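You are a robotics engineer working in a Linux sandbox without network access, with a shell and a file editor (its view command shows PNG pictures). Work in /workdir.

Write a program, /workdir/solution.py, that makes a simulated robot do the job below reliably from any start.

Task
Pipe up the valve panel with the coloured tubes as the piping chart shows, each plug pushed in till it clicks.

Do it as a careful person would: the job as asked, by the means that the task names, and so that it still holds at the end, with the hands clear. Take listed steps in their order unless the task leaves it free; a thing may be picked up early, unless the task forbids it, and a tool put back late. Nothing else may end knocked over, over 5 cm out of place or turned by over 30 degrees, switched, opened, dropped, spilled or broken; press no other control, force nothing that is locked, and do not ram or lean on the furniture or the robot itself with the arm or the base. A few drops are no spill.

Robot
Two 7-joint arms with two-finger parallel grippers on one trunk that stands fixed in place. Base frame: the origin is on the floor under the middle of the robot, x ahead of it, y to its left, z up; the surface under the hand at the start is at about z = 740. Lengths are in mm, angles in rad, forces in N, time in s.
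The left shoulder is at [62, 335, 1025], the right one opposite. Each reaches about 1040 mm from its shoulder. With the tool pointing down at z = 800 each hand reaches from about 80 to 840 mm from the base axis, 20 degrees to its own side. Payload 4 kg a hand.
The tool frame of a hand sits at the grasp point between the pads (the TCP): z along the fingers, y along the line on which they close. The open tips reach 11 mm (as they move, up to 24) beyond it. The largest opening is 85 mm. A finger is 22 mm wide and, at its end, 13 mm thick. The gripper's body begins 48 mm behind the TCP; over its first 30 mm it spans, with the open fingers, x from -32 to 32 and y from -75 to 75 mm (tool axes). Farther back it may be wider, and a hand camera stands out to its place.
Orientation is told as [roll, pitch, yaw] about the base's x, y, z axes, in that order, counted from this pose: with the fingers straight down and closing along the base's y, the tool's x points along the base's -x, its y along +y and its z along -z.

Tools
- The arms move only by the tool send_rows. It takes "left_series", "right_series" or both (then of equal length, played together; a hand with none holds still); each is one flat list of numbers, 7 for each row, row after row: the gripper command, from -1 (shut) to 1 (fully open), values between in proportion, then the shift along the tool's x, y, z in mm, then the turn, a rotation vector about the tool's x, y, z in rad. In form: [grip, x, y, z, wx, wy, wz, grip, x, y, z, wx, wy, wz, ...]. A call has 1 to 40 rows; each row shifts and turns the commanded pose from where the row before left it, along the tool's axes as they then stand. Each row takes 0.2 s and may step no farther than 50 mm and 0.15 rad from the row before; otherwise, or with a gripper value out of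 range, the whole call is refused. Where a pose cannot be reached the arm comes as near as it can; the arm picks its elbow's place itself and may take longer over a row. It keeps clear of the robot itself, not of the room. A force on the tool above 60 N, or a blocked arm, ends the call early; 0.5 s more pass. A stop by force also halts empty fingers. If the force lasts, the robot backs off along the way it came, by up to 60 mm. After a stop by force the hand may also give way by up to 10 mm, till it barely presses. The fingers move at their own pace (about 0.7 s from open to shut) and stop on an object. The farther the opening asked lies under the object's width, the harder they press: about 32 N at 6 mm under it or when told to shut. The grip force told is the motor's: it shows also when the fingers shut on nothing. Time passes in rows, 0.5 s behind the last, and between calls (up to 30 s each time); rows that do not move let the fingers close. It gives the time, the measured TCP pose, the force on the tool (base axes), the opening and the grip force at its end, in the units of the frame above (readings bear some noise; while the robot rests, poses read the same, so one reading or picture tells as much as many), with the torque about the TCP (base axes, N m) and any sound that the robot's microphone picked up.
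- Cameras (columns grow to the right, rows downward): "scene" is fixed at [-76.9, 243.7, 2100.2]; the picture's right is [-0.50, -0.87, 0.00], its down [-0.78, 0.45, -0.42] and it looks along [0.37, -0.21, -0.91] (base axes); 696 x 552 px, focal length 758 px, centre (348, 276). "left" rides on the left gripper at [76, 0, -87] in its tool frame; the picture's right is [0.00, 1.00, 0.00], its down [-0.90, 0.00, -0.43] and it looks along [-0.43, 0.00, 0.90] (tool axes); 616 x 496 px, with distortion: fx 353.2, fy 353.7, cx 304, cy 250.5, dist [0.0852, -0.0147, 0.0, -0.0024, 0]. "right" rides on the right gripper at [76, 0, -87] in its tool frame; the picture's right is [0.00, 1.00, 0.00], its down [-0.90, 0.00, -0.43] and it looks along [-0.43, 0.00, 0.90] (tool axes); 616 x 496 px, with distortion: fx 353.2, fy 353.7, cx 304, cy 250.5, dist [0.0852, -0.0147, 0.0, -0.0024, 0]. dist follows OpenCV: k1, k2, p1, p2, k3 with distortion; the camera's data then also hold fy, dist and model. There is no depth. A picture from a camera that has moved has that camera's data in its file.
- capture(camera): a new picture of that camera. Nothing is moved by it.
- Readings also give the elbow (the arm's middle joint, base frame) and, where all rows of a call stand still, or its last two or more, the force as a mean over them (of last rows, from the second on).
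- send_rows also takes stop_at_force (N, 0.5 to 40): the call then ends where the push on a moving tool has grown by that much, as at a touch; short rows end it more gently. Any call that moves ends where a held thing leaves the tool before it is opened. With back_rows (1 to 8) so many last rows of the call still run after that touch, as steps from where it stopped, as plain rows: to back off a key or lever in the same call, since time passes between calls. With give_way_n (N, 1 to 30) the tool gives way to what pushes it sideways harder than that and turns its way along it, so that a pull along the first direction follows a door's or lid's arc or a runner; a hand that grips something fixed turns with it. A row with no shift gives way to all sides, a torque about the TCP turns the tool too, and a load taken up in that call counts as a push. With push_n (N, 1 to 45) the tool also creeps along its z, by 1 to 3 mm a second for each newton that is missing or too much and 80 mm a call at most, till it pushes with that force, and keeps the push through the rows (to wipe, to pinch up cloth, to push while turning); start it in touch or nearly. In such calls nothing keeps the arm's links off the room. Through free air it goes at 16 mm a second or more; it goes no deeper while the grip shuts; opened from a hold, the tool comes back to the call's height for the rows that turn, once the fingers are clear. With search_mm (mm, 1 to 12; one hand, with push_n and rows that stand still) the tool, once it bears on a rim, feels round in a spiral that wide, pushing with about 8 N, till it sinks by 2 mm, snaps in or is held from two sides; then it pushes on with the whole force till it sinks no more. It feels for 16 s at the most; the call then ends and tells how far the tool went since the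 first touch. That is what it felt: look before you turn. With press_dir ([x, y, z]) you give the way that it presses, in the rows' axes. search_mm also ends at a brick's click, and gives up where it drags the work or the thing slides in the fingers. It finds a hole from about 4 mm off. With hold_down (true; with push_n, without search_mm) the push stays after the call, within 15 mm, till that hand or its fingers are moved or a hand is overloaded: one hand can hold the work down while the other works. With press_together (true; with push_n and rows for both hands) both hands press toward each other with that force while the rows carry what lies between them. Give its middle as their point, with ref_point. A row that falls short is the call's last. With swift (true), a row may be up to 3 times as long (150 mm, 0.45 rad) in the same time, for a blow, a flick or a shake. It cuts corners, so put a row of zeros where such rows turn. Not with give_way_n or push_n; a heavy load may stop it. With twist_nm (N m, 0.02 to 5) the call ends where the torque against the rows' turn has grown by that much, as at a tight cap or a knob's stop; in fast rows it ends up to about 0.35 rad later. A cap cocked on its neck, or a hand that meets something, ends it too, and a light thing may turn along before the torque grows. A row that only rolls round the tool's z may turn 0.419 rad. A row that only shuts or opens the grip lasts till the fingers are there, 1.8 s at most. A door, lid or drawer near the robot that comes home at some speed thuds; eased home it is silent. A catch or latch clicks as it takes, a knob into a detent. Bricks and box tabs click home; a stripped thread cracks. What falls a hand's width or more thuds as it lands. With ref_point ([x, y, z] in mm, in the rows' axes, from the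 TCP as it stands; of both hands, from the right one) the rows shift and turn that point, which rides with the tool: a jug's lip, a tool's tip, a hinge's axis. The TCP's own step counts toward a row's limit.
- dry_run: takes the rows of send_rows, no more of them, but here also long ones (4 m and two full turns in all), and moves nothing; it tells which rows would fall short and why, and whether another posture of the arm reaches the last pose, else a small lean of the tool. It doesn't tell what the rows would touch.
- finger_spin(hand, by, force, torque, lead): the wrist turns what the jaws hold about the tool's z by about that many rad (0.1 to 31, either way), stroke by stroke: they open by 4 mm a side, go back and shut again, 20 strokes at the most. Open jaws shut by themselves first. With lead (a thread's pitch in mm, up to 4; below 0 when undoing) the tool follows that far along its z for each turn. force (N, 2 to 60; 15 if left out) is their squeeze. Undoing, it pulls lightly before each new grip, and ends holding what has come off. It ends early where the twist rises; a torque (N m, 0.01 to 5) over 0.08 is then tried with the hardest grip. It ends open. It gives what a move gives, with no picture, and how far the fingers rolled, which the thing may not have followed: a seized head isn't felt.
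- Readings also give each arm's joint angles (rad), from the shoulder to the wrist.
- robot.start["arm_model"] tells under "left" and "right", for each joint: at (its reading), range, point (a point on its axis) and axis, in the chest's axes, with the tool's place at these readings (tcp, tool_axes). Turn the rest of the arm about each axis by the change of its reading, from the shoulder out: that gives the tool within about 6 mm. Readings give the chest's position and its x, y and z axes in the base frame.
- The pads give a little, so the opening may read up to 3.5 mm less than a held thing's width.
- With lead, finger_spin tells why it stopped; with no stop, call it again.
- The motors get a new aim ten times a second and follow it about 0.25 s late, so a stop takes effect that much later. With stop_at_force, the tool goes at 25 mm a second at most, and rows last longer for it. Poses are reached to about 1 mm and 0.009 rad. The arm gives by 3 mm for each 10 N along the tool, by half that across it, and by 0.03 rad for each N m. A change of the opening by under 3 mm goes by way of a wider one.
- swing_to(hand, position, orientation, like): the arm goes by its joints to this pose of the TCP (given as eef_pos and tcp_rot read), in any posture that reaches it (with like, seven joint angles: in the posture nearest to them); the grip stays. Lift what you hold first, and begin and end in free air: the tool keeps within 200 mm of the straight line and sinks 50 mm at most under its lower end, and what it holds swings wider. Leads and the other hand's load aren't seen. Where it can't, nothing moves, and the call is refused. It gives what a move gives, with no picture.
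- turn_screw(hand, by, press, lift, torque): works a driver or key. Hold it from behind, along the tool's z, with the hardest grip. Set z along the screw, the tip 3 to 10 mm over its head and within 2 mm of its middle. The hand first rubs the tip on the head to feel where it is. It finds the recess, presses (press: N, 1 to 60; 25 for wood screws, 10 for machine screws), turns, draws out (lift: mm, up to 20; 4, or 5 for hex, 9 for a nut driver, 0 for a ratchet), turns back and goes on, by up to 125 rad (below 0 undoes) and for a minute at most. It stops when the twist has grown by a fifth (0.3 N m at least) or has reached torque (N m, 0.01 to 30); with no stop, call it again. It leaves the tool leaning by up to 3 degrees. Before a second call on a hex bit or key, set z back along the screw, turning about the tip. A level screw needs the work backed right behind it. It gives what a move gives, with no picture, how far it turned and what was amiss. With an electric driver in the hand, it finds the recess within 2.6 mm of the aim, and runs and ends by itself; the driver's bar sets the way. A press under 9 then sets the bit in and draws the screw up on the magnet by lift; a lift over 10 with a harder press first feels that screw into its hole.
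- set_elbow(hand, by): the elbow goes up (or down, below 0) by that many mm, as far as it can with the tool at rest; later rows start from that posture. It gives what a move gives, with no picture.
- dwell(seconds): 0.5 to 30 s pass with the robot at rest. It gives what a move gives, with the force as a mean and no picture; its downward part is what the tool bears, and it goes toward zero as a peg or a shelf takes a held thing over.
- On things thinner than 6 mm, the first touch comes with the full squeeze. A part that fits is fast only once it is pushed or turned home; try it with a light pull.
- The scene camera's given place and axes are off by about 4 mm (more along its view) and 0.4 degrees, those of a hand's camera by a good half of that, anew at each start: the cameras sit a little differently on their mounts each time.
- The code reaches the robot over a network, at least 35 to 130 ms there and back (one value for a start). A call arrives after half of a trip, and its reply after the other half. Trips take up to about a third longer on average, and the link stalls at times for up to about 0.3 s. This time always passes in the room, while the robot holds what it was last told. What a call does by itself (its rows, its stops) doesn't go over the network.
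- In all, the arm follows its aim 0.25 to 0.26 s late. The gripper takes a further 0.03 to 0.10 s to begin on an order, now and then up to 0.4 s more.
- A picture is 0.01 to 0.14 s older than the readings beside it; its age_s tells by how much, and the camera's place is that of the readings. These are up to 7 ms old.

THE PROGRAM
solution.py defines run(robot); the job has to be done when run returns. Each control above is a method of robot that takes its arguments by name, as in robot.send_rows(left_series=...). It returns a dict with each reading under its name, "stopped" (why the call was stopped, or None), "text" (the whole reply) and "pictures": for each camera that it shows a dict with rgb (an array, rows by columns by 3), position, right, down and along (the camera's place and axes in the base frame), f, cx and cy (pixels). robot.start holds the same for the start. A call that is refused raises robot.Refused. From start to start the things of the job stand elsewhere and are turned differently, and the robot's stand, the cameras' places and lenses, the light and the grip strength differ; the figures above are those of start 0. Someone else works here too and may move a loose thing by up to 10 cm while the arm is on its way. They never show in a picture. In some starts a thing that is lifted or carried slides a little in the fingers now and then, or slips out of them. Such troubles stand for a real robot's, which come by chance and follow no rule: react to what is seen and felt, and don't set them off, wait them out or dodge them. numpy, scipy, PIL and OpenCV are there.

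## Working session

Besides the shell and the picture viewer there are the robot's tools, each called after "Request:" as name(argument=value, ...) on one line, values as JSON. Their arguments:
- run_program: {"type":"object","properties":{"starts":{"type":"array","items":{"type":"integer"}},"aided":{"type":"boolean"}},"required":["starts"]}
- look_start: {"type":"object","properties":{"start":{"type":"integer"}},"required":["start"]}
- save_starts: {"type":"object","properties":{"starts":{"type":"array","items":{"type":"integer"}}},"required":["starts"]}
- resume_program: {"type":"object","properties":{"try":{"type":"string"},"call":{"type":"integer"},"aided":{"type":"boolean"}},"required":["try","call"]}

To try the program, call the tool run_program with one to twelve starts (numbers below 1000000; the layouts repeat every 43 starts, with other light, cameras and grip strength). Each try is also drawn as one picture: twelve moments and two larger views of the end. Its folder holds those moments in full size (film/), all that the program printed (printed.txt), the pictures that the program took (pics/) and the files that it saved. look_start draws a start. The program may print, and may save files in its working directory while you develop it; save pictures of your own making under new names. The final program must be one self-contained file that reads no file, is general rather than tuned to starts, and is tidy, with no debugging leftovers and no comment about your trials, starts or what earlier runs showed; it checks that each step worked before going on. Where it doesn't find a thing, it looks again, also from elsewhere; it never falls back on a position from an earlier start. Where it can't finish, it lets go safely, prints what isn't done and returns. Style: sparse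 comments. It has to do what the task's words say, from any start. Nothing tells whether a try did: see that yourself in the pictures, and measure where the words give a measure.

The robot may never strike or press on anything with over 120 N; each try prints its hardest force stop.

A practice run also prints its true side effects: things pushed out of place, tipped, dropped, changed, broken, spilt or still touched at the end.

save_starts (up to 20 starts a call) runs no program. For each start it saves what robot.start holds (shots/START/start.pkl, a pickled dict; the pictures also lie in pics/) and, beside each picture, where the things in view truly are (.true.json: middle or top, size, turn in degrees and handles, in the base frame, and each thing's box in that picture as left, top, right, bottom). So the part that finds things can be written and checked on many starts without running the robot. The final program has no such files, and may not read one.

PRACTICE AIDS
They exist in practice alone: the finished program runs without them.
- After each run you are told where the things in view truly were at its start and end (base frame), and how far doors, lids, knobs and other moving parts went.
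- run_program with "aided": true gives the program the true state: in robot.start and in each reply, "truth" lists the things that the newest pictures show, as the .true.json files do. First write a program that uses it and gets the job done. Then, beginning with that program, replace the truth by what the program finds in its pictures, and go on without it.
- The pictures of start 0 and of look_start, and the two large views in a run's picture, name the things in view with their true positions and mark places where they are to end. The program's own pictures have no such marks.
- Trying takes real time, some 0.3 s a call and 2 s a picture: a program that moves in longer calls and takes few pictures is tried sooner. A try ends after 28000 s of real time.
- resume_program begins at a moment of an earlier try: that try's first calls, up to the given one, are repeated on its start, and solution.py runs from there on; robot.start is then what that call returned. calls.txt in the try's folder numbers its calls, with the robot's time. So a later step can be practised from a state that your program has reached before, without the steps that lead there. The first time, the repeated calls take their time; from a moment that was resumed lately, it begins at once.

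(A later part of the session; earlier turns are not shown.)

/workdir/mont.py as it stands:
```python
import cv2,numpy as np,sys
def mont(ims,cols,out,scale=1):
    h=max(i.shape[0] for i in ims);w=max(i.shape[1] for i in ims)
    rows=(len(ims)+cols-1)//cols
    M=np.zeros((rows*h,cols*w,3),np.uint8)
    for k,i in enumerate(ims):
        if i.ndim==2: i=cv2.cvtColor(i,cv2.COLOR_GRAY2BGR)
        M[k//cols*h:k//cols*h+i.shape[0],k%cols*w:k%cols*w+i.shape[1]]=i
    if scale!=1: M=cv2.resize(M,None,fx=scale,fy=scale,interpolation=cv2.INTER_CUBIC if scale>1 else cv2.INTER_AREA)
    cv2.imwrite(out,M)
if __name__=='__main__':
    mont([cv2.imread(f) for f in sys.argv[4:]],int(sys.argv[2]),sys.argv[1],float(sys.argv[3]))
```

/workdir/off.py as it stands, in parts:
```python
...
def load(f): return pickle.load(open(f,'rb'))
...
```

```bash
cd /workdir && cat off.py ed.py ev.sh lg.sh lf.sh show.py t6.py; ls runs; ls runs/019* 
```

```text
import pickle,glob,sys,os,numpy as np
os.chdir('/tmp'); sys.path.insert(0,'/workdir')
import solution as S
from solution import *
S.log=lambda *a: print(*[np.round(x, 2).tolist() if isinstance(x, (np.ndarray, float)) else x for x in a])
class Fake:
    def __init__(s,st): s.start=st
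def load(f): return pickle.load(open(f,'rb'))
def job_from(files):
    rs=[load(f) for f in files]
    J=Job(Fake(rs[0]['state'])); J.ports=rs[0]['ports']
    d=J.ports[1,0]-J.ports[0,0]; J.yaw=np.arctan2(d[1],d[0]); J.grip=rs[0]['grip']; J.pin={h:PIN for h in J.grip}
    J.arms.truth=[t for r in rs for t in r.get('truth',[])]
    def view(hand,tag=''):
        r=next(r for r in rs if hand in r['pictures']); return View(r['pictures'][hand],r['mount'],r['white'])
    J.view=view; J.arms.rest=lambda *a: None
    return J,rs
def pics(run,tag): return sorted(glob.glob(f'/workdir/runs/{run}/c*_{tag}.pkl'))
def colours(run):
    out={};c=None
    for l in open(f'/workdir/runs/{run}/log.txt'):
        if l.startswith('=== TUBE'): c=(l.split()[3],int(l.split()[2]))
        if l.startswith('pic'): out[l.split()[1]]=c
    return out
import cv2
def crop(view,middle,axis,half=32,size=300,extra=None):
    c=view.project(middle); px=np.linalg.norm(middle-view.eye)/view.focal[0]; k=size/(2*half/px)
    M=np.array([[k,0,size/2-k*c[0]],[0,k,size/2-k*c[1]]])
    im=cv2.warpAffine(np.clip(view.rgb,0,255).astype(np.uint8)[...,::-1],M,(size,size),flags=cv2.INTER_CUBIC)
    s=PlugSight(view,'red',middle,axis,1)
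    g=np.mgrid[0:size,0:size].reshape(2,-1).T[:,::-1]; s.rays=view.rays((g-M[:,2])/k); s.pixel=0.01
    for m in s.outline(middle,axis,0):
        cs,_=cv2.findContours((m.reshape(size,size)>0.5).astype(np.uint8),cv2.RETR_LIST,cv2.CHAIN_APPROX_NONE); cv2.drawContours(im,cs,-1,(0,255,0),1)
    for p in extra if extra is not None else []:
        q=view.project(p)*k+M[:,2]; cv2.drawMarker(im,tuple(q.astype(int)),(255,0,255),0,10,1)
    return im
from mont import mont
class Ed:
    def __init__(s,p): s.p='/workdir/dev/'+p; s.s=open(s.p).read()
    def rep(s,a,b,all=False):
        assert a in s.s,a
        s.s=s.s.replace(a,b) if all else s.s.replace(a,b,1)
    def between(s,a,b,new):
        i=s.s.index(a); j=s.s.index(b,i) if b else len(s.s); s.s=s.s[:i]+new+s.s[j:]
    def __enter__(s): return s
    def __exit__(s,t,*a):
        if t is None: open(s.p,'w').write(s.s)
# short events
for r in "$@"; do echo "## $r"; grep -E '^(===|SETBACK|STOP|SOUND|NOREACH|INSERT [a-z]* \[\]|pinch|SWING)' /workdir/runs/$r/log.txt | cut -c1-${W:-130} | sed 's/=== TUBE/T/' | awk '/^T /{printf "%s%s", (o?"":"| "), $0 " | "; o=1; next} {if(o)print ""; o=0; print}'; echo; done
# lg.sh run [awk-from] [awk-to]: events only
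grep -v '^pic' /workdir/runs/$1/log.txt | grep -v '^  t[0-9]' | grep -v '^   tip' | cut -c1-${2:-200}
grep -v '^pic' /workdir/runs/$1/log.txt | sed 's/ q \[[^]]*\] ez [0-9]*//' | awk -v a=$2 -v b=$3 '/^  t[0-9]/{t=substr($1,2)+0} t>=a&&t<=b' | cut -c1-${4:-170}
import pickle,sys,glob,cv2
from mont import mont
d=sys.argv[1]; ims=[]
for a in sys.argv[4:]:
    fs=sorted(glob.glob(f'runs/{d}/c{int(a):03d}_*.pkl' if a.isdigit() else f'runs/{d}/c*_{a}.pkl'))
    for f in fs:
        im=list(pickle.load(open(f,'rb'))['pictures'].values())[0]['rgb'][...,::-1].copy()
        cv2.putText(im,f.split('/')[-1][:-4],(4,16),0,.55,(0,255,255),1); ims.append(im)
mont(ims,int(sys.argv[2]),'v/a.png',float(sys.argv[3]))
from off import *
ims=[]
for run,i in (('017_start2',15),('017_start7',40),('017_start7',8),('017_start11',14)):
    fs=pics(run,'h'); C=colours(run)
    J,rs=job_from(fs[2*i:2*i+2])
    m,a=J.find_hanging(C[os.path.basename(fs[2*i])[:-4]][0],np.maximum(J.spot(-105,60,85),[400,40,0]),(70,70))
    ims+=[crop(J.view(h),m,a,extra=[np.array(t['centre']) for t in J.arms.truth if 'plug' in t['name']]) for h in OTHER]
mont(ims,4,'/workdir/v/a.png',1)
003_start0
004_start0
005_start0
006_start0
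007_start0
008_start0
009_start0
010_start0
011_start0
012_start1
012_start10
012_start11
012_start13
012_start2
012_start3
012_start4
012_start5
012_start6
012_start7
012_start8
012_start9
013_start0
014_start11
014_start13
014_start2
014_start4
014_start6
014_start8
015_start0
016_start0
017_start1
017_start11
017_start13
017_start2
017_start7
017_start8
018_start1
018_start11
018_start13
018_start2
018_start8
019_start11
019_start13
019_start2
019_start3
019_start4
runs/019_start11:
c001_left_s.pkl
c002_left_s.pkl
c003_left_s.pkl
c004_left_s.pkl
c005_left_s.pkl
c006_right_s.pkl
c007_right_s.pkl
c008_right_s.pkl
c009_right_s.pkl
c010_left_t.pkl
c011_left_p.pkl
c012_left_h.pkl
c013_right_h.pkl
c014_left_h.pkl
c015_right_h.pkl
c016_left_h.pkl
c017_right_h.pkl
c018_left_h.pkl
c019_right_h.pkl
c020_right_b.pkl
c021_left_g.pkl
c022_right_g.pkl
c023_left_b.pkl
c024_right_g.pkl
c025_left_g.pkl
c026_right_g.pkl
c027_left_g.pkl
c028_right_d.pkl
c029_left_t.pkl
c030_left_t.pkl
c031_left_t.pkl
c032_left_p.pkl
c033_left_t.pkl
c034_left_t.pkl
c035_left_p.pkl
c036_left_h.pkl
c037_right_h.pkl
c038_left_h.pkl
c039_right_h.pkl
c040_left_h.pkl
c041_right_h.pkl
c042_left_h.pkl
c043_right_h.pkl
c044_left_h.pkl
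c045_right_h.pkl
c046_left_h.pkl
c047_right_h.pkl
c048_left_h.pkl
c049_right_h.pkl
c050_left_h.pkl
c051_right_h.pkl
c052_right_b.pkl
c053_left_g.pkl
c054_right_g.pkl
c055_left_b.pkl
c056_right_g.pkl
c057_left_g.pkl
c058_right_d.pkl
c059_left_t.pkl
c060_left_p.pkl
c061_left_h.pkl
c062_right_h.pkl
c063_left_h.pkl
c064_right_h.pkl
c065_left_h.pkl
c066_right_h.pkl
c067_right_b.pkl
c068_left_g.pkl
c069_right_g.pkl
c070_left_b.pkl
c071_right_g.pkl
c072_left_g.pkl
c073_right_g.pkl
c074_left_g.pkl
c075_right_g.pkl
c076_left_g.pkl
c077_right_d.pkl
c078_left_t.pkl
c079_left_p.pkl
c080_left_h.pkl
c081_right_h.pkl
c082_left_h.pkl
c083_right_h.pkl
c084_left_h.pkl
c085_right_h.pkl
c086_right_b.pkl
c087_left_g.pkl
c088_right_g.pkl
c089_left_b.pkl
c090_right_g.pkl
c091_left_g.pkl
c092_right_d.pkl
c093_left_t.pkl
c094_left_p.pkl
c095_left_h.pkl
c096_right_h.pkl
c097_left_h.pkl
c098_right_h.pkl
c099_left_h.pkl
c100_right_h.pkl
c101_right_b.pkl
c102_left_g.pkl
c103_right_g.pkl
c104_left_b.pkl
c105_right_g.pkl
c106_left_g.pkl
c107_right_d.pkl
c108_left_t.pkl
c109_left_p.pkl
c110_left_h.pkl
c111_right_h.pkl
c112_left_h.pkl
c113_right_h.pkl
c114_left_h.pkl
c115_right_h.pkl
c116_right_b.pkl
c117_left_g.pkl
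c118_right_g.pkl
c119_left_g.pkl
c120_right_g.pkl
c121_left_b.pkl
c122_right_g.pkl
c123_left_g.pkl
c124_right_d.pkl
c125_right_e.pkl
calls.txt
film
film.png
log.txt
pics
printed.txt
solution.py

runs/019_start13:
c001_left_s.pkl
c002_left_s.pkl
c003_left_s.pkl
c004_left_s.pkl
c005_left_s.pkl
c006_right_s.pkl
c007_right_s.pkl
c008_right_s.pkl
c009_right_s.pkl
c010_left_t.pkl
c011_left_p.pkl
c012_left_h.pkl
c013_right_h.pkl
c014_left_h.pkl
c015_right_h.pkl
c016_left_h.pkl
c017_right_h.pkl
c018_right_b.pkl
c019_left_g.pkl
c020_right_g.pkl
c021_left_b.pkl
c022_right_g.pkl
c023_left_g.pkl
c024_right_g.pkl
c025_left_g.pkl
c026_right_d.pkl
c027_left_t.pkl
c028_left_p.pkl
c029_left_h.pkl
c030_right_h.pkl
c031_left_h.pkl
c032_right_h.pkl
c033_left_h.pkl
c034_right_h.pkl
c035_right_b.pkl
c036_left_g.pkl
c037_right_g.pkl
c038_left_b.pkl
c039_right_g.pkl
c040_left_g.pkl
c041_right_g.pkl
c042_left_g.pkl
c043_right_d.pkl
c044_left_t.pkl
c045_left_p.pkl
c046_left_h.pkl
c047_right_h.pkl
c048_left_h.pkl
c049_right_h.pkl
c050_left_h.pkl
c051_right_h.pkl
c052_right_b.pkl
c053_left_g.pkl
c054_right_g.pkl
c055_left_b.pkl
c056_right_g.pkl
c057_left_g.pkl
c058_right_d.pkl
c059_left_t.pkl
c060_left_p.pkl
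c061_left_h.pkl
c062_right_h.pkl
c063_left_h.pkl
c064_right_h.pkl
c065_left_h.pkl
c066_right_h.pkl
c067_left_h.pkl
c068_right_h.pkl
c069_left_h.pkl
c070_right_h.pkl
c071_right_b.pkl
c072_left_g.pkl
c073_right_g.pkl
c074_left_b.pkl
c075_right_g.pkl
c076_left_g.pkl
c077_right_g.pkl
c078_left_g.pkl
c079_right_d.pkl
c080_left_t.pkl
c081_left_p.pkl
c082_left_h.pkl
c083_right_h.pkl
c084_left_h.pkl
c085_right_h.pkl
c086_left_h.pkl
c087_right_h.pkl
c088_right_b.pkl
c089_left_g.pkl
c090_right_g.pkl
c091_left_b.pkl
c092_right_g.pkl
c093_left_g.pkl
c094_right_d.pkl
c095_left_t.pkl
c096_left_p.pkl
c097_left_h.pkl
c098_right_h.pkl
c099_left_h.pkl
c100_right_h.pkl
c101_left_h.pkl
c102_right_h.pkl
c103_left_h.pkl
c104_right_h.pkl
c105_left_h.pkl
c106_right_h.pkl
c107_right_b.pkl
c108_left_g.pkl
c109_right_g.pkl
c110_left_g.pkl
c111_right_g.pkl
c112_left_g.pkl
c113_right_g.pkl
c114_left_g.pkl
c115_right_g.pkl
c116_left_b.pkl
c117_right_g.pkl
c118_left_g.pkl
c119_right_d.pkl
c120_right_e.pkl
calls.txt
film
film.png
log.txt
pics
printed.txt
solution.py

runs/019_start2:
c001_left_s.pkl
c002_left_s.pkl
c003_left_s.pkl
c004_left_s.pkl
c005_left_s.pkl
c006_right_s.pkl
c007_right_s.pkl
c008_right_s.pkl
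c009_right_s.pkl
c010_left_t.pkl
c011_left_p.pkl
c012_left_h.pkl
c013_right_h.pkl
c014_left_h.pkl
c015_right_h.pkl
c016_left_h.pkl
c017_right_h.pkl
c018_left_h.pkl
c019_right_h.pkl
c020_left_h.pkl
c021_right_h.pkl
c022_left_h.pkl
c023_right_h.pkl
c024_right_b.pkl
c025_left_g.pkl
c026_right_g.pkl
c027_left_g.pkl
c028_right_g.pkl
c029_left_b.pkl
c030_right_g.pkl
c031_left_g.pkl
c032_right_g.pkl
c033_left_g.pkl
c034_right_g.pkl
c035_left_g.pkl
c036_right_g.pkl
c037_left_g.pkl
c038_right_g.pkl
c039_left_g.pkl
c040_right_g.pkl
c041_left_g.pkl
c042_right_g.pkl
c043_left_g.pkl
c044_right_g.pkl
c045_left_g.pkl
c046_right_g.pkl
c047_left_g.pkl
c048_right_g.pkl
c049_left_g.pkl
c050_right_g.pkl
c051_left_g.pkl
c052_scene_x.pkl
c053_left_h.pkl
c054_right_h.pkl
c055_left_h.pkl
c056_right_h.pkl
c057_left_h.pkl
c058_right_h.pkl
c059_right_b.pkl
c060_left_g.pkl
c061_right_g.pkl
c062_left_g.pkl
c063_right_g.pkl
c064_left_b.pkl
c065_right_g.pkl
c066_left_g.pkl
c067_right_g.pkl
c068_left_g.pkl
c069_right_d.pkl
c070_left_t.pkl
c071_left_t.pkl
c072_left_t.pkl
c073_left_p.pkl
c074_scene_x.pkl
c075_left_t.pkl
c076_left_t.pkl
c077_left_t.pkl
c078_left_p.pkl
c079_left_t.pkl
c080_left_t.pkl
c081_left_p.pkl
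c082_left_h.pkl
c083_right_h.pkl
c084_left_h.pkl
c085_right_h.pkl
c086_left_h.pkl
c087_right_h.pkl
c088_right_b.pkl
c089_left_g.pkl
c090_right_g.pkl
c091_left_g.pkl
c092_right_g.pkl
c093_left_b.pkl
c094_right_g.pkl
c095_left_g.pkl
c096_right_d.pkl
c097_left_t.pkl
c098_left_p.pkl
c099_left_h.pkl
c100_right_h.pkl
c101_left_h.pkl
c102_right_h.pkl
c103_left_h.pkl
c104_right_h.pkl
c105_left_h.pkl
c106_right_h.pkl
c107_left_h.pkl
c108_right_h.pkl
c109_left_h.pkl
c110_right_h.pkl
c111_left_h.pkl
c112_right_h.pkl
c113_left_h.pkl
c114_right_h.pkl
c115_left_h.pkl
c116_right_h.pkl
c117_right_b.pkl
c118_left_g.pkl
c119_right_g.pkl
c120_left_b.pkl
c121_right_g.pkl
c122_left_g.pkl
c123_right_g.pkl
c124_left_g.pkl
c125_right_d.pkl
c126_left_t.pkl
c127_left_p.pkl
c128_left_h.pkl
c129_right_h.pkl
c130_left_h.pkl
c131_right_h.pkl
c132_left_h.pkl
c133_right_h.pkl
c134_right_b.pkl
c135_left_g.pkl
c136_right_g.pkl
c137_left_g.pkl
c138_right_g.pkl
c139_left_g.pkl
c140_right_g.pkl
c141_left_b.pkl
c142_right_g.pkl
c143_left_g.pkl
c144_right_d.pkl
c145_left_t.pkl
c146_left_p.pkl
c147_left_h.pkl
c148_right_h.pkl
c149_left_h.pkl
c150_right_h.pkl
c151_left_h.pkl
c152_right_h.pkl
c153_left_h.pkl
c154_right_h.pkl
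c155_left_h.pkl
c156_right_h.pkl
c157_right_b.pkl
c158_left_g.pkl
c159_right_g.pkl
c160_left_b.pkl
c161_right_g.pkl
c162_left_g.pkl
c163_right_d.pkl
c164_left_t.pkl
c165_left_p.pkl
c166_left_h.pkl
c167_right_h.pkl
c168_left_h.pkl
c169_right_h.pkl
c170_left_h.pkl
c171_right_h.pkl
c172_right_b.pkl
c173_left_g.pkl
c174_right_g.pkl
c175_left_g.pkl
c176_right_g.pkl
c177_left_g.pkl
c178_right_g.pkl
c179_left_b.pkl
c180_right_g.pkl
c181_left_g.pkl
c182_right_g.pkl
c183_left_g.pkl
c184_right_d.pkl
c185_right_e.pkl
calls.txt
film
film.png
log.txt
pics
printed.txt
solution.py

runs/019_start3:
c001_left_s.pkl
c002_left_s.pkl
c003_left_s.pkl
c004_left_s.pkl
c005_left_s.pkl
c006_right_s.pkl
c007_right_s.pkl
c008_right_s.pkl
c009_right_s.pkl
c010_left_t.pkl
c011_left_p.pkl
c012_left_h.pkl
c013_right_h.pkl
c014_left_h.pkl
c015_right_h.pkl
c016_left_h.pkl
c017_right_h.pkl
c018_right_b.pkl
c019_left_g.pkl
c020_right_g.pkl
c021_left_b.pkl
c022_right_g.pkl
c023_left_g.pkl
c024_right_d.pkl
c025_left_t.pkl
c026_left_t.pkl
c027_left_t.pkl
c028_left_p.pkl
c029_left_t.pkl
c030_left_t.pkl
c031_left_p.pkl
c032_left_h.pkl
c033_right_h.pkl
c034_left_h.pkl
c035_right_h.pkl
c036_left_h.pkl
c037_right_h.pkl
c038_right_b.pkl
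c039_left_g.pkl
c040_right_g.pkl
c041_left_g.pkl
c042_right_g.pkl
c043_left_b.pkl
c044_right_g.pkl
c045_left_g.pkl
c046_right_d.pkl
c047_left_t.pkl
c048_left_p.pkl
c049_left_h.pkl
c050_right_h.pkl
c051_left_h.pkl
c052_right_h.pkl
c053_left_h.pkl
c054_right_h.pkl
c055_right_b.pkl
c056_left_g.pkl
c057_right_g.pkl
c058_left_b.pkl
c059_right_g.pkl
c060_left_g.pkl
c061_right_d.pkl
c062_left_t.pkl
c063_left_p.pkl
c064_left_h.pkl
c065_right_h.pkl
c066_left_h.pkl
c067_right_h.pkl
c068_left_h.pkl
c069_right_h.pkl
c070_left_h.pkl
c071_right_h.pkl
c072_left_h.pkl
c073_right_h.pkl
c074_left_h.pkl
c075_right_h.pkl
c076_left_h.pkl
c077_right_h.pkl
c078_left_h.pkl
c079_right_h.pkl
c080_scene_x.pkl
c081_left_h.pkl
c082_right_h.pkl
c083_left_h.pkl
c084_right_h.pkl
c085_left_h.pkl
c086_right_h.pkl
c087_left_h.pkl
c088_right_h.pkl
c089_left_h.pkl
c090_right_h.pkl
c091_left_h.pkl
c092_right_h.pkl
c093_right_b.pkl
c094_left_g.pkl
c095_right_g.pkl
c096_left_b.pkl
c097_right_g.pkl
c098_left_g.pkl
c099_right_g.pkl
c100_left_g.pkl
c101_right_g.pkl
c102_left_g.pkl
c103_right_g.pkl
c104_left_g.pkl
c105_right_g.pkl
c106_left_g.pkl
c107_right_d.pkl
c108_left_t.pkl
c109_left_p.pkl
c110_left_h.pkl
c111_right_h.pkl
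c112_left_h.pkl
c113_right_h.pkl
c114_left_h.pkl
c115_right_h.pkl
c116_right_b.pkl
c117_left_g.pkl
c118_right_g.pkl
c119_left_b.pkl
c120_right_g.pkl
c121_left_g.pkl
c122_right_d.pkl
c123_left_t.pkl
c124_left_p.pkl
c125_left_h.pkl
c126_right_h.pkl
c127_left_h.pkl
c128_right_h.pkl
c129_left_h.pkl
c130_right_h.pkl
c131_left_h.pkl
c132_right_h.pkl
c133_left_h.pkl
c134_right_h.pkl
c135_right_b.pkl
c136_left_g.pkl
c137_right_g.pkl
c138_left_b.pkl
c139_right_g.pkl
c140_left_g.pkl
c141_right_d.pkl
c142_right_e.pkl
calls.txt
film
film.png
log.txt
pics
printed.txt
solution.py

runs/019_start4:
c001_left_s.pkl
c002_left_s.pkl
c003_left_s.pkl
c004_left_s.pkl
c005_left_s.pkl
c006_right_s.pkl
c007_right_s.pkl
c008_right_s.pkl
c009_right_s.pkl
c010_left_t.pkl
c011_left_p.pkl
c012_left_h.pkl
c013_right_h.pkl
c014_left_h.pkl
c015_right_h.pkl
c016_left_h.pkl
c017_right_h.pkl
c018_left_h.pkl
c019_right_h.pkl
c020_right_b.pkl
c021_left_g.pkl
c022_right_g.pkl
c023_left_b.pkl
c024_right_g.pkl
c025_left_g.pkl
c026_right_g.pkl
c027_left_g.pkl
c028_right_d.pkl
c029_left_t.pkl
c030_left_t.pkl
c031_left_t.pkl
c032_left_p.pkl
c033_left_h.pkl
c034_right_h.pkl
c035_left_h.pkl
c036_right_h.pkl
c037_left_h.pkl
c038_right_h.pkl
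c039_left_h.pkl
c040_right_h.pkl
c041_right_b.pkl
c042_left_g.pkl
c043_right_g.pkl
c044_left_b.pkl
c045_right_g.pkl
c046_left_g.pkl
c047_right_d.pkl
c048_left_t.pkl
c049_left_p.pkl
c050_left_h.pkl
c051_right_h.pkl
c052_left_h.pkl
c053_right_h.pkl
c054_left_h.pkl
c055_right_h.pkl
c056_right_b.pkl
c057_left_g.pkl
c058_right_g.pkl
c059_left_b.pkl
c060_right_g.pkl
c061_left_g.pkl
c062_right_d.pkl
c063_left_t.pkl
c064_left_p.pkl
c065_left_h.pkl
c066_right_h.pkl
c067_left_h.pkl
c068_right_h.pkl
c069_left_h.pkl
c070_right_h.pkl
c071_right_b.pkl
c072_left_g.pkl
c073_right_g.pkl
c074_left_g.pkl
c075_right_g.pkl
c076_left_b.pkl
c077_right_g.pkl
c078_left_g.pkl
c079_right_g.pkl
c080_left_g.pkl
c081_right_d.pkl
c082_left_t.pkl
c083_left_p.pkl
c084_left_h.pkl
c085_right_h.pkl
c086_left_h.pkl
c087_right_h.pkl
c088_left_h.pkl
c089_right_h.pkl
c090_left_h.pkl
c091_right_h.pkl
c092_left_h.pkl
c093_right_h.pkl
c094_left_h.pkl
c095_right_h.pkl
c096_right_b.pkl
c097_left_g.pkl
c098_right_g.pkl
c099_left_b.pkl
c100_right_g.pkl
c101_left_g.pkl
c102_right_g.pkl
c103_left_g.pkl
c104_right_g.pkl
c105_left_g.pkl
c106_right_g.pkl
c107_left_g.pkl
c108_right_g.pkl
c109_left_g.pkl
c110_right_d.pkl
c111_left_t.pkl
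c112_left_p.pkl
c113_left_h.pkl
c114_right_h.pkl
c115_left_h.pkl
c116_right_h.pkl
c117_left_h.pkl
c118_right_h.pkl
c119_left_h.pkl
c120_right_h.pkl
c121_left_h.pkl
c122_right_h.pkl
c123_left_h.pkl
c124_right_h.pkl
c125_left_h.pkl
c126_right_h.pkl
c127_left_h.pkl
c128_right_h.pkl
c129_right_b.pkl
c130_left_g.pkl
c131_right_g.pkl
c132_left_g.pkl
c133_right_g.pkl
c134_left_g.pkl
c135_right_g.pkl
c136_left_b.pkl
c137_right_g.pkl
c138_left_g.pkl
c139_right_g.pkl
c140_left_g.pkl
c141_right_d.pkl
c142_right_e.pkl
calls.txt
film
film.png
log.txt
pics
printed.txt
solution.py
```

```bash
cd /workdir && df -h . | tail -1; nproc; sh lf.sh 019_start2 395 420 200; echo; sh lf.sh 019_start3 470 540 200
```

```text
/dev/vda        252G  5.1G   77G   7% /
2
  t397.9 l [442.6, 114.5, 1089.4] [-180, 0] F [0.1, 0.7, 0.0] o 23.6
  t398.9 l [442.5, 114.4, 1088.9] [-180, 0] F [-0.09, -0.17, 0.0] o 23.6
  t402.1 l [442.7, -143.7, 1088.8] [-180, 0] F [0.8, -0.6, 0.0] o 23.6
  t403.1 l [443.0, -143.4, 1088.7] [-180, 0] F [0.08, 0.3, -0.25] o 23.6
plugs [inf, 0.0, 527, -54, 260] [inf, 0.0, 580, 227, 76]
  t409.4 l [544.2, 23.5, 835.9] [-285, -14] F [0.1, 0.2, 0.5] o 13.7
  t410.4 l [543.9, 23.4, 836.7] [-285, -14] F [-0.01, -0.15, -0.41] o 13.7
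  t412.7 l [532.4, -20.8, 779.8] [-285, -15] F [-0.3, 0.6, -0.6] o 13.7
  t413.8 l [531.9, -20.9, 777.8] [-285, -15] F [-0.8, -0.7, -0.4] o 13.7 stopped in row 3 (left hand): the force on the tool changed by as much as was asked; the commanded pose now lies on the row's l
touch 11.81
SETBACK t414 the fingers came down on something [13.7, 24.4]
  t414.8 l [531.4, -20.9, 778.0] [-285, -15] F [-0.48, -0.06, 0.07] o 23.6
  t416.8 l [535.2, -10.1, 822.2] [-285, -15] F [-0.5, -0.1, 0.3] o 23.6
  t417.5 r [500.2, -418.2, 1082.1] [-20, 25] F [0.28, 0.23, -0.21] o 24.4
  t419.5 r [481.4, -413.5, 1120.5] [-20, 25] F [0.5, -0.3, 0.4] o 24.4

  t471.9 l [344.2, -38.3, 934.8] [-278, -45] F [-0.1, 0.0, -0.2] o 14.7
  t481.0 l [420.5, 201.3, 1064.9] [-82, 32] F [0.1, 0.6, -0.4] o 14.7
  t481.9 l [420.3, 205.1, 1064.9] [-79, 33] F [-0.3, 0.9, -0.4] o 14.7
  t486.8 r [330.1, 126.6, 895.7] [0, 45] F [-0.4, -0.3, 0.1] o 44.0
  t488.4 l [420.4, 205.0, 1064.9] [-79, 33] F [0.02, -0.03, -0.39] o 14.7
hanging [436.58, 131.66, 835.86] tilt 18 [0.54, 0.78] [0.0, 0.41] TRUE [3.4, -3.7, 4.1] tilt 4
  t489.9 l [420.4, 205.0, 1064.9] [-79, 33] F [0.34, 0.22, 0.0] o 14.7
hanging [441.93, 115.32, 842.14] tilt 8 [0.66, 0.77] [0.0, 0.66] TRUE [-1.9, 1.7, 0.9] tilt 6
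  t492.0 l [420.4, 205.0, 1064.9] [-79, 33] F [-0.1, -0.24, -0.33] o 14.7
hanging [421.98, 142.69, 837.12] tilt 2 [0.81, 0.8] [0.0, 0.66] TRUE [4.0, -5.7, 1.9] tilt 0
  t494.2 l [420.4, 205.0, 1064.9] [-79, 33] F [0.16, -0.17, -0.23] o 14.7
hanging [419.03, 157.88, 836.01] tilt 4 [0.79, 0.84] [0.11, 0.72] TRUE [-1.0, -2.9, 1.0] tilt 5
  t496.3 l [420.4, 205.0, 1064.9] [-79, 33] F [0.03, -0.14, -0.36] o 14.7
hanging [429.05, 141.24, 837.56] tilt 3 [0.66, 0.79] [0.0, 0.71] TRUE [-0.1, 0.8, 0.4] tilt 2
  t498.4 l [420.4, 205.0, 1064.9] [-79, 33] F [0.15, 0.07, -0.28] o 14.7
hanging [428.01, 142.74, 837.38] tilt 3 [0.71, 0.8] [0.01, 0.68] TRUE [-0.0, -0.7, 0.6] tilt 2
  t500.7 r [363.9, 141.9, 875.5] [1, 45] F [0.0, -0.2, 0.5] o 44.0
  t501.7 l [420.4, 205.0, 1064.9] [-79, 33] F [-0.21, 0.22, -0.11] o 14.7
hanging [428.19, 142.42, 839.39] tilt 2 [0.75, 0.81] [0.02, 0.76] TRUE [-0.2, -0.4, -1.4] tilt 2
  t503.8 l [420.4, 205.0, 1064.9] [-79, 33] F [-0.11, 0.1, -0.13] o 14.7
hanging [428.2, 142.44, 839.33] tilt 2 [0.76, 0.8] [0.03, 0.76] TRUE [-0.2, -0.4, -1.3] tilt 2
  t506.4 r [414.7, 142.2, 859.2] [1, 45] F [0.0, 0.5, 0.0] o 44.0
  t507.6 r [413.0, 142.6, 858.6] [1, 45] F [-0.12, 0.22, -0.17] o 13.1
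  t510.2 l [517.3, 219.2, 989.7] [-79, 45] F [-0.6, 0.2, 0.5] o 14.7
  t510.2 r [388.7, 144.3, 993.2] [-5, 45] F [-0.2, -0.7, -0.2] o 13.1
  t512.8 l [631.0, 131.7, 991.3] [-79, 45] F [-0.1, -0.3, -0.3] o 14.7
  t512.8 r [486.3, 168.3, 989.3] [-6, 45] F [-0.5, 1.2, 0.5] o 13.1
SOUND t515 heard: thud
  t515.2 l [629.6, 131.4, 885.2] [-80, 45] F [0.2, 0.0, 0.8] o 14.7 heard: thud
  t515.2 r [487.0, 169.9, 912.5] [-6, 45] F [1.0, -0.5, 0.8] o 0.0 heard: thud
SETBACK t515 the right hand has no plug [14.7, 0.0]
  t516.4 r [487.6, 170.7, 912.0] [-6, 45] F [0.02, -0.2, 0.08] o 23.8
NOREACH right [456.0, 174.0, 944.0] [-6.0, 45.0] right hand would fall short: row 1 (row 1: the arm would meet the other arm; short by 11.0 mm and 0.0 rad; no clear posture reaches the last pose from
NOREACH right [500.0, -420.0, 1080.0] [-20.0, 25.0] right hand would fall short: row 3, 4, 5, 6, 7 (row 3: the arm would meet the other arm; short by 26.0 mm and 0.0 rad; another posture of the arm re
  t521.6 r [498.4, -421.0, 1077.6] [-20, 25] F [0.2, -0.4, 0.1] o 23.8
  t524.8 l [628.6, 131.4, 1059.9] [-80, 45] F [0.6, -0.1, -0.7] o 14.7
  t528.4 l [432.8, 231.0, 1063.7] [-89, 33] F [-0.8, -0.6, -0.6] o 14.7
  t533.6 r [324.4, 177.8, 896.6] [-14, 45] F [-1.0, 0.7, 0.1] o 44.2
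  t535.2 l [433.1, 231.0, 1063.6] [-89, 33] F [-0.24, 0.09, -0.28] o 14.7
hanging [452.41, 172.98, 837.98] tilt 20 [0.61, 0.77] [0.0, 0.47] TRUE [-15.4, 7.0, -1.0] tilt 18
  t537.4 r [392.5, 188.6, 873.6] [-15, 45] F [-0.2, -0.8, 0.3] o 44.2
  t538.5 l [433.0, 231.0, 1063.6] [-89, 33] F [0.09, -0.14, -0.28] o 14.7
hanging [411.96, 182.93, 833.52] tilt 2 [0.01, 0.95] [0.0, 0.75] TRUE [-15.0, 5.1, 5.5] tilt 8
```

```bash
cd /workdir && python3 show.py 019_start2 3 0.8 70 73 74 75 78 81
```

```text
(no output)
```

View /workdir/v/a.png

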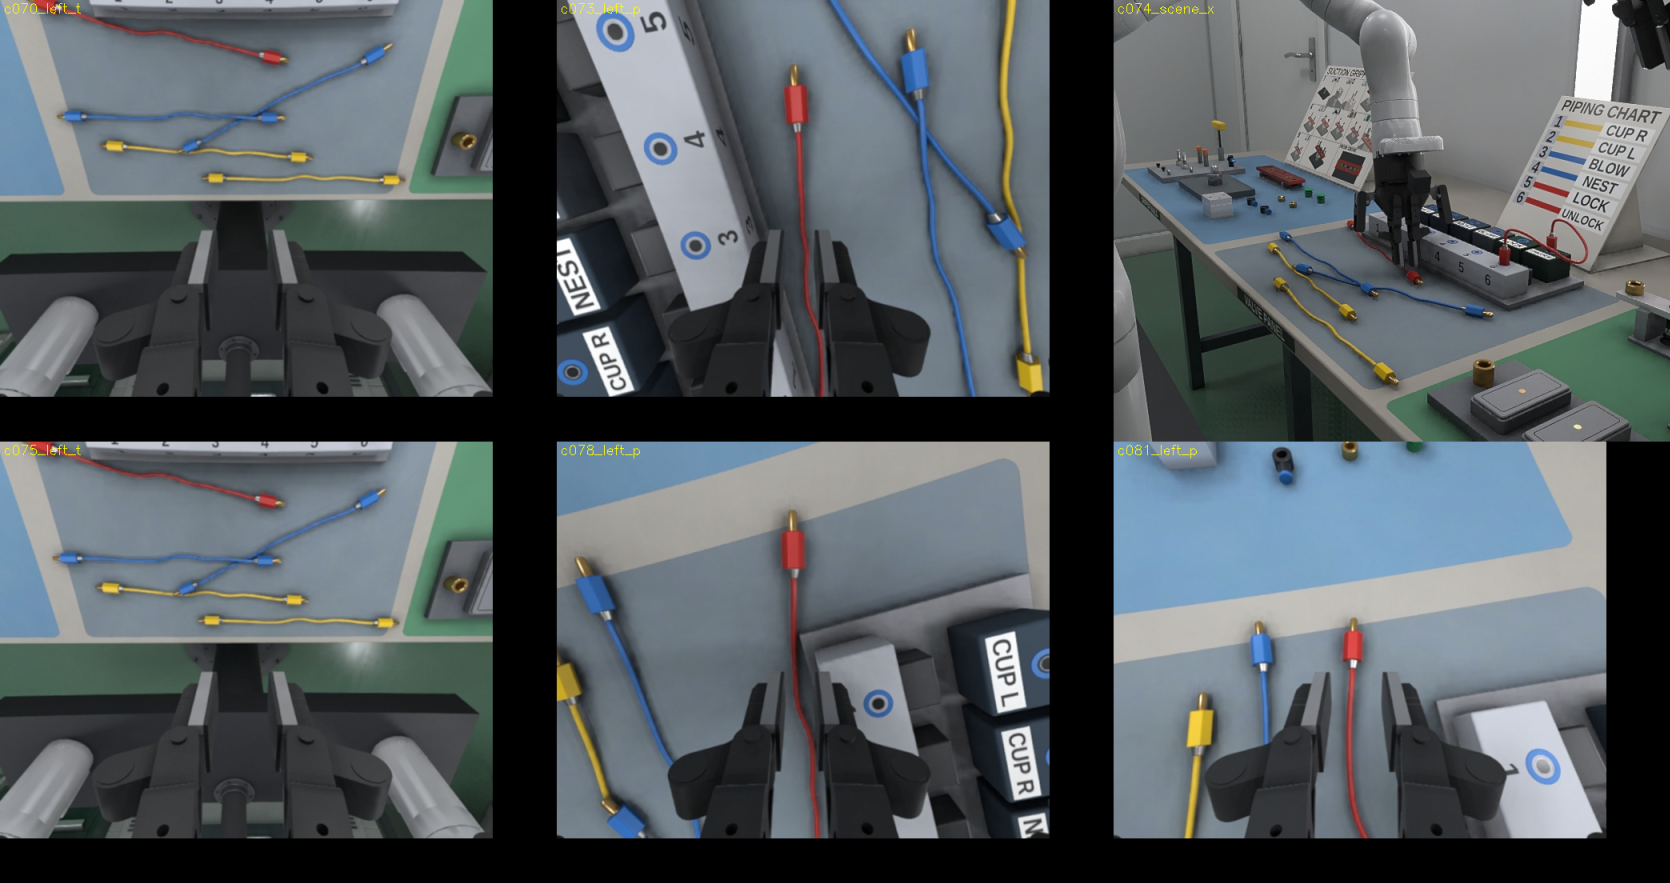

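```bash
cd /workdir && for r in 019_start2 019_start3 019_start4 019_start11 019_start13; do grep -B1 '^touch' runs/$r/log.txt | grep -v '^--' | sed 's/ q \[.*//; s/.*F /F /' | paste - - | tr '\n' ';'; echo; done; grep -m1 -B1 '^touch 11' runs/019_start2/log.txt | cut -c100-
```

```text
F [-0.5, -0.3, 0.6] o 24.2	touch -0.81;F [-0.8, -0.7, -0.4] o 13.7	touch 11.81;F [1.1, -0.4, 0.3] o 13.8	touch 0.21;F [-0.2, -0.1, 0.6] o 24.0	touch -0.01;F [-0.7, 0.4, 0.9] o 23.5	touch -0.61;F [-0.4, -0.1, 0.0] o 23.5	touch 1.09;F [0.0, -0.4, -0.5] o 23.5	touch 0.19;F [0.4, 0.4, -0.6] o 23.7	touch 0.29;
F [-0.8, 0.0, 0.8] o 23.7	touch 0.09;F [0.3, 0.7, 0.7] o 14.0	touch -0.2;F [-0.4, -0.1, 0.2] o 23.9	touch -1.61;F [1.3, 0.2, 0.5] o 23.7	touch -1.21;F [0.5, -0.1, 0.9] o 24.3	touch -0.21;F [0.0, 0.1, 0.7] o 23.7	touch -0.61;F [-1.2, 0.7, 0.9] o 23.5	touch 1.09;
F [0.0, 0.1, 0.9] o 23.7	touch 1.09;F [-0.3, -0.8, 0.0] o 24.4	touch 0.89;F [-0.5, 0.4, 0.9] o 24.2	touch 0.29;F [0.0, -0.3, 0.8] o 24.1	touch 0.59;F [-0.3, -0.4, 0.5] o 24.4	touch -0.01;F [0.8, 0.2, 1.1] o 24.3	touch 0.09;
F [-0.8, -0.3, 0.4] o 24.0	touch 0.29;F [0.1, -0.1, 0.2] o 13.7	touch 0.2;F [-1.2, 0.8, 0.8] o 24.1	touch 0.19;F [-0.2, 0.4, -0.3] o 23.4	touch 0.19;F [-0.9, 0.9, 0.6] o 23.5	touch 0.99;F [-1.2, -0.5, 0.9] o 23.7	touch 0.29;F [0.2, -0.6, 0.2] o 23.5	touch -0.41;
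F [-0.1, 0.1, 0.9] o 24.0	touch 0.29;F [0.0, -0.3, 0.5] o 23.4	touch 0.09;F [0.7, 0.6, 0.7] o 23.7	touch -0.01;F [0.3, 0.7, 1.0] o 23.7	touch 0.09;F [0.0, -0.1, -0.2] o 23.6	touch -0.31;F [0.5, -0.7, 0.6] o 23.6	touch 0.49;
4, 0.8, 1.0] ez 1248 stopped in row 3 (left hand): the force on the tool changed by as much as was asked; the commanded pose now lies on the row's line, as far along as the tool got
```

```bash
cd /workdir && for r in 019_start2 019_start3 019_start4 019_start11 019_start13; do echo $r; grep -E '^(gauge|INSERT|===)' runs/$r/log.txt | grep -B3 -A3 'INSERT [a-z]* \[\]' | cut -c1-230 | head -24; done
```

```text
019_start2
INSERT left ['heard: snap']
gauge tip [-8.34, 2.58, 17.07] grip [5.99, -1.25, 19.9] turn 11 [[-2.3, 1.2, 1], [1.9, 0.4, 1]] [0.89, 0.78, 0.47, 0.66] TRUE [2.6, -0.3, -3.2] tilt 33
gauge tip [-1.4, 1.36, 8.28] grip [5.15, -0.57, 19.64] turn 12 [[-2.6, 0.8, 5], [1.9, 0.4, 1]] [0.88, 0.84, 0.21, 0.58] TRUE [3.2, -1.4, -2.8] tilt 23
INSERT right []
gauge tip [-0.0, 1.91, 11.69] grip [5.22, 0.43, 18.54] turn 12 [[-1.6, 1.1, 5], [1.9, 0.4, 1]] [0.87, 0.89, 0.31, 0.6] TRUE [3.7, -1.9, -2.2] tilt 22
INSERT right []
gauge tip [0.99, 0.44, 13.04] grip [6.24, 0.95, 19.46] turn 12 [[-3.3, 0.3, 5], [1.9, 0.4, 1]] [0.88, 0.88, 0.38, 0.53] TRUE [3.7, -2.5, -1.5] tilt 20
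INSERT right []
gauge tip [3.56, -5.32, -4.2] grip [1.25, -4.24, 21.25] turn 7 [[4.9, 1.7, 5], [1.5, 0.7, 1]] [0.93, 0.57, 0.0, 0.17] TRUE [1.5, 3.2, -3.3] tilt 18
gauge tip [-1.25, 2.58, 10.86] grip [2.75, -2.3, 21.46] turn 12 [[2.6, 0.8, 5], [1.9, 0.3, 1]] [0.93, 0.82, 0.07, 0.67] TRUE [3.0, 0.4, -2.4] tilt 18
gauge tip [1.17, 0.56, 9.28] grip [4.5, -1.78, 21.76] turn 12 [[0.6, 0.6, 5], [1.9, 0.4, 1]] [0.92, 0.81, 0.38, 0.66] TRUE [2.7, 0.3, -2.8] tilt 17
INSERT right []
gauge tip [-1.51, 2.67, 15.42] grip [5.26, 0.46, 20.22] turn 12 [[-1.4, 2.2, 5], [1.9, 0.4, 1]] [0.92, 0.84, 0.43, 0.64] TRUE [3.4, -0.8, -1.9] tilt 17
gauge tip [-0.17, 2.22, 8.54] grip [6.6, 2.78, 20.33] turn 12 [[-5.4, 0.1, 5], [1.9, 0.4, 1]] [0.85, 0.82, 0.29, 0.43] TRUE [3.0, -3.3, -2.0] tilt 17
gauge tip [-0.11, -4.43, 9.08] grip [4.57, -1.67, 21.2] turn 12 [[-1.3, 0.2, 5], [1.9, 0.4, 1]] [0.92, 0.82, 0.34, 0.66] TRUE [2.7, 0.3, -2.6] tilt 18
INSERT right []
gauge tip [-1.0, 1.23, 13.32] grip [5.63, 0.3, 20.32] turn 12 [[-1.6, -0.1, 5], [1.9, 0.4, 1]] [0.91, 0.84, 0.44, 0.61] TRUE [2.7, -1.2, -1.8] tilt 18
INSERT right []
gauge tip [-0.01, -2.19, 11.0] grip [1.69, 0.05, 28.19] turn 0 [[0.8, -1.8, 1], [-1.2, 1.2, 5]] [0.87, 0.82, 0.4, 0.71] TRUE [-0.2, 1.4, -1.5] tilt 3
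gauge tip [0.39, -0.13, 9.17] grip [2.47, 0.93, 29.34] turn 0 [[0.1, -1.0, 1], [-1.2, 1.2, 5]] [0.87, 0.78, 0.46, 0.65] TRUE [-0.6, 1.3, -1.7] tilt 3
INSERT left ['heard: snap']
019_start3
gauge tip [2.21, -1.45, 13.84] grip [4.37, -0.49, 26.46] turn -5 [[1.7, -0.2, 1], [1.0, 0.6, 1]] [0.76, 0.33, 0.35, 0.45] TRUE [-5.7, 1.9, 0.7] tilt 27
gauge tip [0.79, -0.14, 9.91] grip [5.26, -1.47, 24.85] turn -12 [[-1.4, 0.7, 1], [1.0, 0.7, 1]] [0.73, 0.37, 0.46, 0.46] TRUE [-4.8, 2.3, 0.7] tilt 22
gauge tip [0.2, 0.44, 10.82] grip [6.4, -1.2, 21.98] turn -20 [[1.1, -0.4, 1], [1.0, 0.7, 1]] [0.75, 0.41, 0.65, 0.54] TRUE [-1.7, 1.9, -0.1] tilt 15
INSERT right []
gauge tip [1.99, -1.92, -10.06] grip [7.49, -3.0, 21.13] turn -27 [[1.6, 1.4, 8], [1.1, 1.0, 1]] [0.82, 0.0, 0.7, 0.0] TRUE [-0.7, 2.5, 0.7] tilt 8
gauge tip [-1.12, 0.52, 15.67] grip [8.41, -1.77, 20.11] turn -28 [[0.1, 0.2, 1], [1.1, 0.6, 1]] [0.79, 0.58, 0.68, 0.61] TRUE [-0.2, 1.0, -0.2] tilt 1
INSERT right ['heard: snap']
019_start4
INSERT left ['heard: snap']
gauge tip [-2.24, 2.47, 12.54] grip [4.22, 1.76, 23.65] turn 2 [[4.5, -0.7, 5], [-1.1, 0.6, 1]] [0.91, 0.86, 0.13, 0.58] TRUE [-0.3, -1.8, -2.0] tilt 1
gauge tip [0.29, 0.33, 8.83] grip [4.41, 3.58, 24.6] turn 1 [[-0.4, -2.2, 5], [-1.1, 0.7, 1]] [0.88, 0.85, 0.04, 0.46] TRUE [0.3, -2.8, -1.3] tilt 1
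INSERT right []
gauge tip [0.47, -2.5, 12.83] grip [5.94, 1.1, 25.33] turn 2 [[-1.8, -1.1, 1], [-1.1, 0.7, 1]] [0.87, 0.81, 0.38, 0.59] TRUE [-0.9, -1.0, -0.3] tilt 1
gauge tip [-2.51, 1.62, 9.33] grip [4.4, 2.89, 24.61] turn 2 [[-0.9, -1.7, 5], [-1.1, 0.6, 1]] [0.88, 0.85, 0.04, 0.51] TRUE [-0.1, -3.0, -0.8] tilt 1
gauge tip [1.18, -0.48, 8.06] grip [3.82, 2.39, 24.43] turn 1 [[-2.3, -0.0, 5], [-1.2, 0.6, 1]] [0.89, 0.85, 0.01, 0.49] TRUE [-0.7, -1.9, -0.6] tilt 1
019_start11
019_start13
gauge tip [-0.78, 2.62, 13.94] grip [1.09, -1.19, 23.78] turn -1 [[-0.3, -4.7, 1], [-1.1, -1.2, 5]] [0.9, 0.9, 0.0, 0.51] TRUE [1.7, -2.8, -2.4] tilt 1
gauge tip [1.58, -1.83, 7.24] grip [0.86, 0.37, 27.06] turn -2 [[-0.3, -0.4, 1], [-1.1, -1.2, 5]] [0.86, 0.81, 0.0, 0.39] TRUE [0.2, -1.2, -0.7] tilt 1
gauge tip [-1.26, 0.4, 10.06] grip [0.71, -1.05, 26.51] turn -2 [[0.4, -2.5, 1], [-1.1, -1.2, 5]] [0.89, 0.8, 0.0, 0.48] TRUE [1.2, -1.6, -1.6] tilt 1
INSERT left []
gauge tip [-0.94, 1.07, 11.52] grip [1.58, -1.06, 27.02] turn -1 [[-1.5, 0.9, 1], [-1.0, -1.2, 5]] [0.89, 0.82, 0.0, 0.55] TRUE [1.9, -1.3, -1.0] tilt 1
INSERT left ['heard: snap']
gauge tip [-0.51, 0.68, 15.41] grip [3.22, 0.46, 25.47] turn 1 [[-0.4, -0.5, 1], [-1.1, 0.1, 1]] [0.89, 0.81, 0.43, 0.73] TRUE [0.3, -1.2, -0.9] tilt 1
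```

```bash
cd /workdir && python3 -c "
import pickle
r=pickle.load(open('runs/019_start3/c099_right_g.pkl','rb'))
for t in r['truth']: print(t)
print(r['ports'][0,3], r['grip'])
"; python3 show.py 019_start3 4 0.65 96 97 98 99 100 101 102 103
```

```text
{'name': 'yellow tube', 'centre': [304.0, -8.0, 743.0], 'corners': [[307.0, 117.0, 746.0], [301.0, -133.0, 746.0], [301.0, -133.0, 746.0], [307.0, 117.0, 746.0]], 'top_z': 747.0}
{'name': 'yellow plug', 'centre': [307.0, 135.0, 746.0], 'size': [13.0, 15.0, 41.0], 'yaw': -109.0, 'tilt': 90, 'foot_top_z': [740.0, 753.0]}
{'name': 'yellow plug', 'centre': [300.0, -152.0, 746.0], 'size': [13.0, 15.0, 41.0], 'yaw': -122.0, 'tilt': 90, 'foot_top_z': [740.0, 753.0]}
{'name': 'yellow tube', 'centre': [345.0, 163.0, 743.0], 'corners': [[338.0, 38.0, 746.0], [338.0, 38.0, 746.0], [347.0, 288.0, 746.0], [347.0, 288.0, 746.0]], 'top_z': 747.0}
{'name': 'yellow plug', 'centre': [347.0, 307.0, 746.0], 'size': [13.0, 15.0, 41.0], 'yaw': 103.0, 'tilt': 90, 'foot_top_z': [740.0, 753.0]}
{'name': 'yellow plug', 'centre': [337.0, 20.0, 746.0], 'size': [13.0, 15.0, 41.0], 'yaw': 143.0, 'tilt': 90, 'foot_top_z': [740.0, 753.0]}
{'name': 'blue tube', 'centre': [587.0, 51.0, 826.0], 'corners': [[543.0, 112.0, 816.0], [599.0, 3.0, 823.0], [637.0, 58.0, 821.0], [543.0, 113.0, 811.0]], 'top_z': 837.0}
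{'name': 'blue plug', 'centre': [636.0, 58.0, 793.0], 'size': [13.0, 15.0, 41.0], 'yaw': -92.0, 'tilt': 0, 'foot_top_z': [772.0, 813.0]}
{'name': 'blue plug', 'centre': [543.0, 113.0, 793.0], 'size': [13.0, 15.0, 41.0], 'yaw': -91.0, 'tilt': 1, 'foot_top_z': [772.0, 813.0]}
{'name': 'blue tube', 'centre': [594.0, 55.0, 841.0], 'corners': [[524.0, 61.0, 852.0], [584.0, 16.0, 846.0], [633.0, 56.0, 830.0], [636.0, 114.0, 816.0]], 'top_z': 861.0}
{'name': 'blue plug', 'centre': [537.0, 59.0, 817.0], 'size': [13.0, 15.0, 41.0], 'yaw': 102.0, 'tilt': 22, 'foot_top_z': [795.0, 840.0]}
{'name': 'blue plug', 'centre': [636.0, 114.0, 793.0], 'size': [13.0, 15.0, 41.0], 'yaw': 99.0, 'tilt': 1, 'foot_top_z': [772.0, 813.0]}
{'name': 'red tube', 'centre': [603.0, -92.0, 829.0], 'corners': [[545.0, -55.0, 816.0], [581.0, -121.0, 826.0], [636.0, -122.0, 829.0], [640.0, -55.0, 830.0]], 'top_z': 836.0}
{'name': 'red plug', 'centre': [546.0, -55.0, 793.0], 'size': [13.0, 15.0, 41.0], 'yaw': 53.0, 'tilt': 0, 'foot_top_z': [772.0, 813.0]}
{'name': 'red plug', 'centre': [638.0, -54.0, 793.0], 'size': [13.0, 15.0, 41.0], 'yaw': 133.0, 'tilt': 0, 'foot_top_z': [772.0, 813.0]}
{'name': 'red tube', 'centre': [601.0, -36.0, 828.0], 'corners': [[545.0, 1.0, 811.0], [592.0, -73.0, 820.0], [621.0, -79.0, 825.0], [638.0, 3.0, 821.0]], 'top_z': 837.0}
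[543.37153847  56.47043027 786.        ] {'right': array([ 4.36534657, -0.49061787, 26.46303632])}
```

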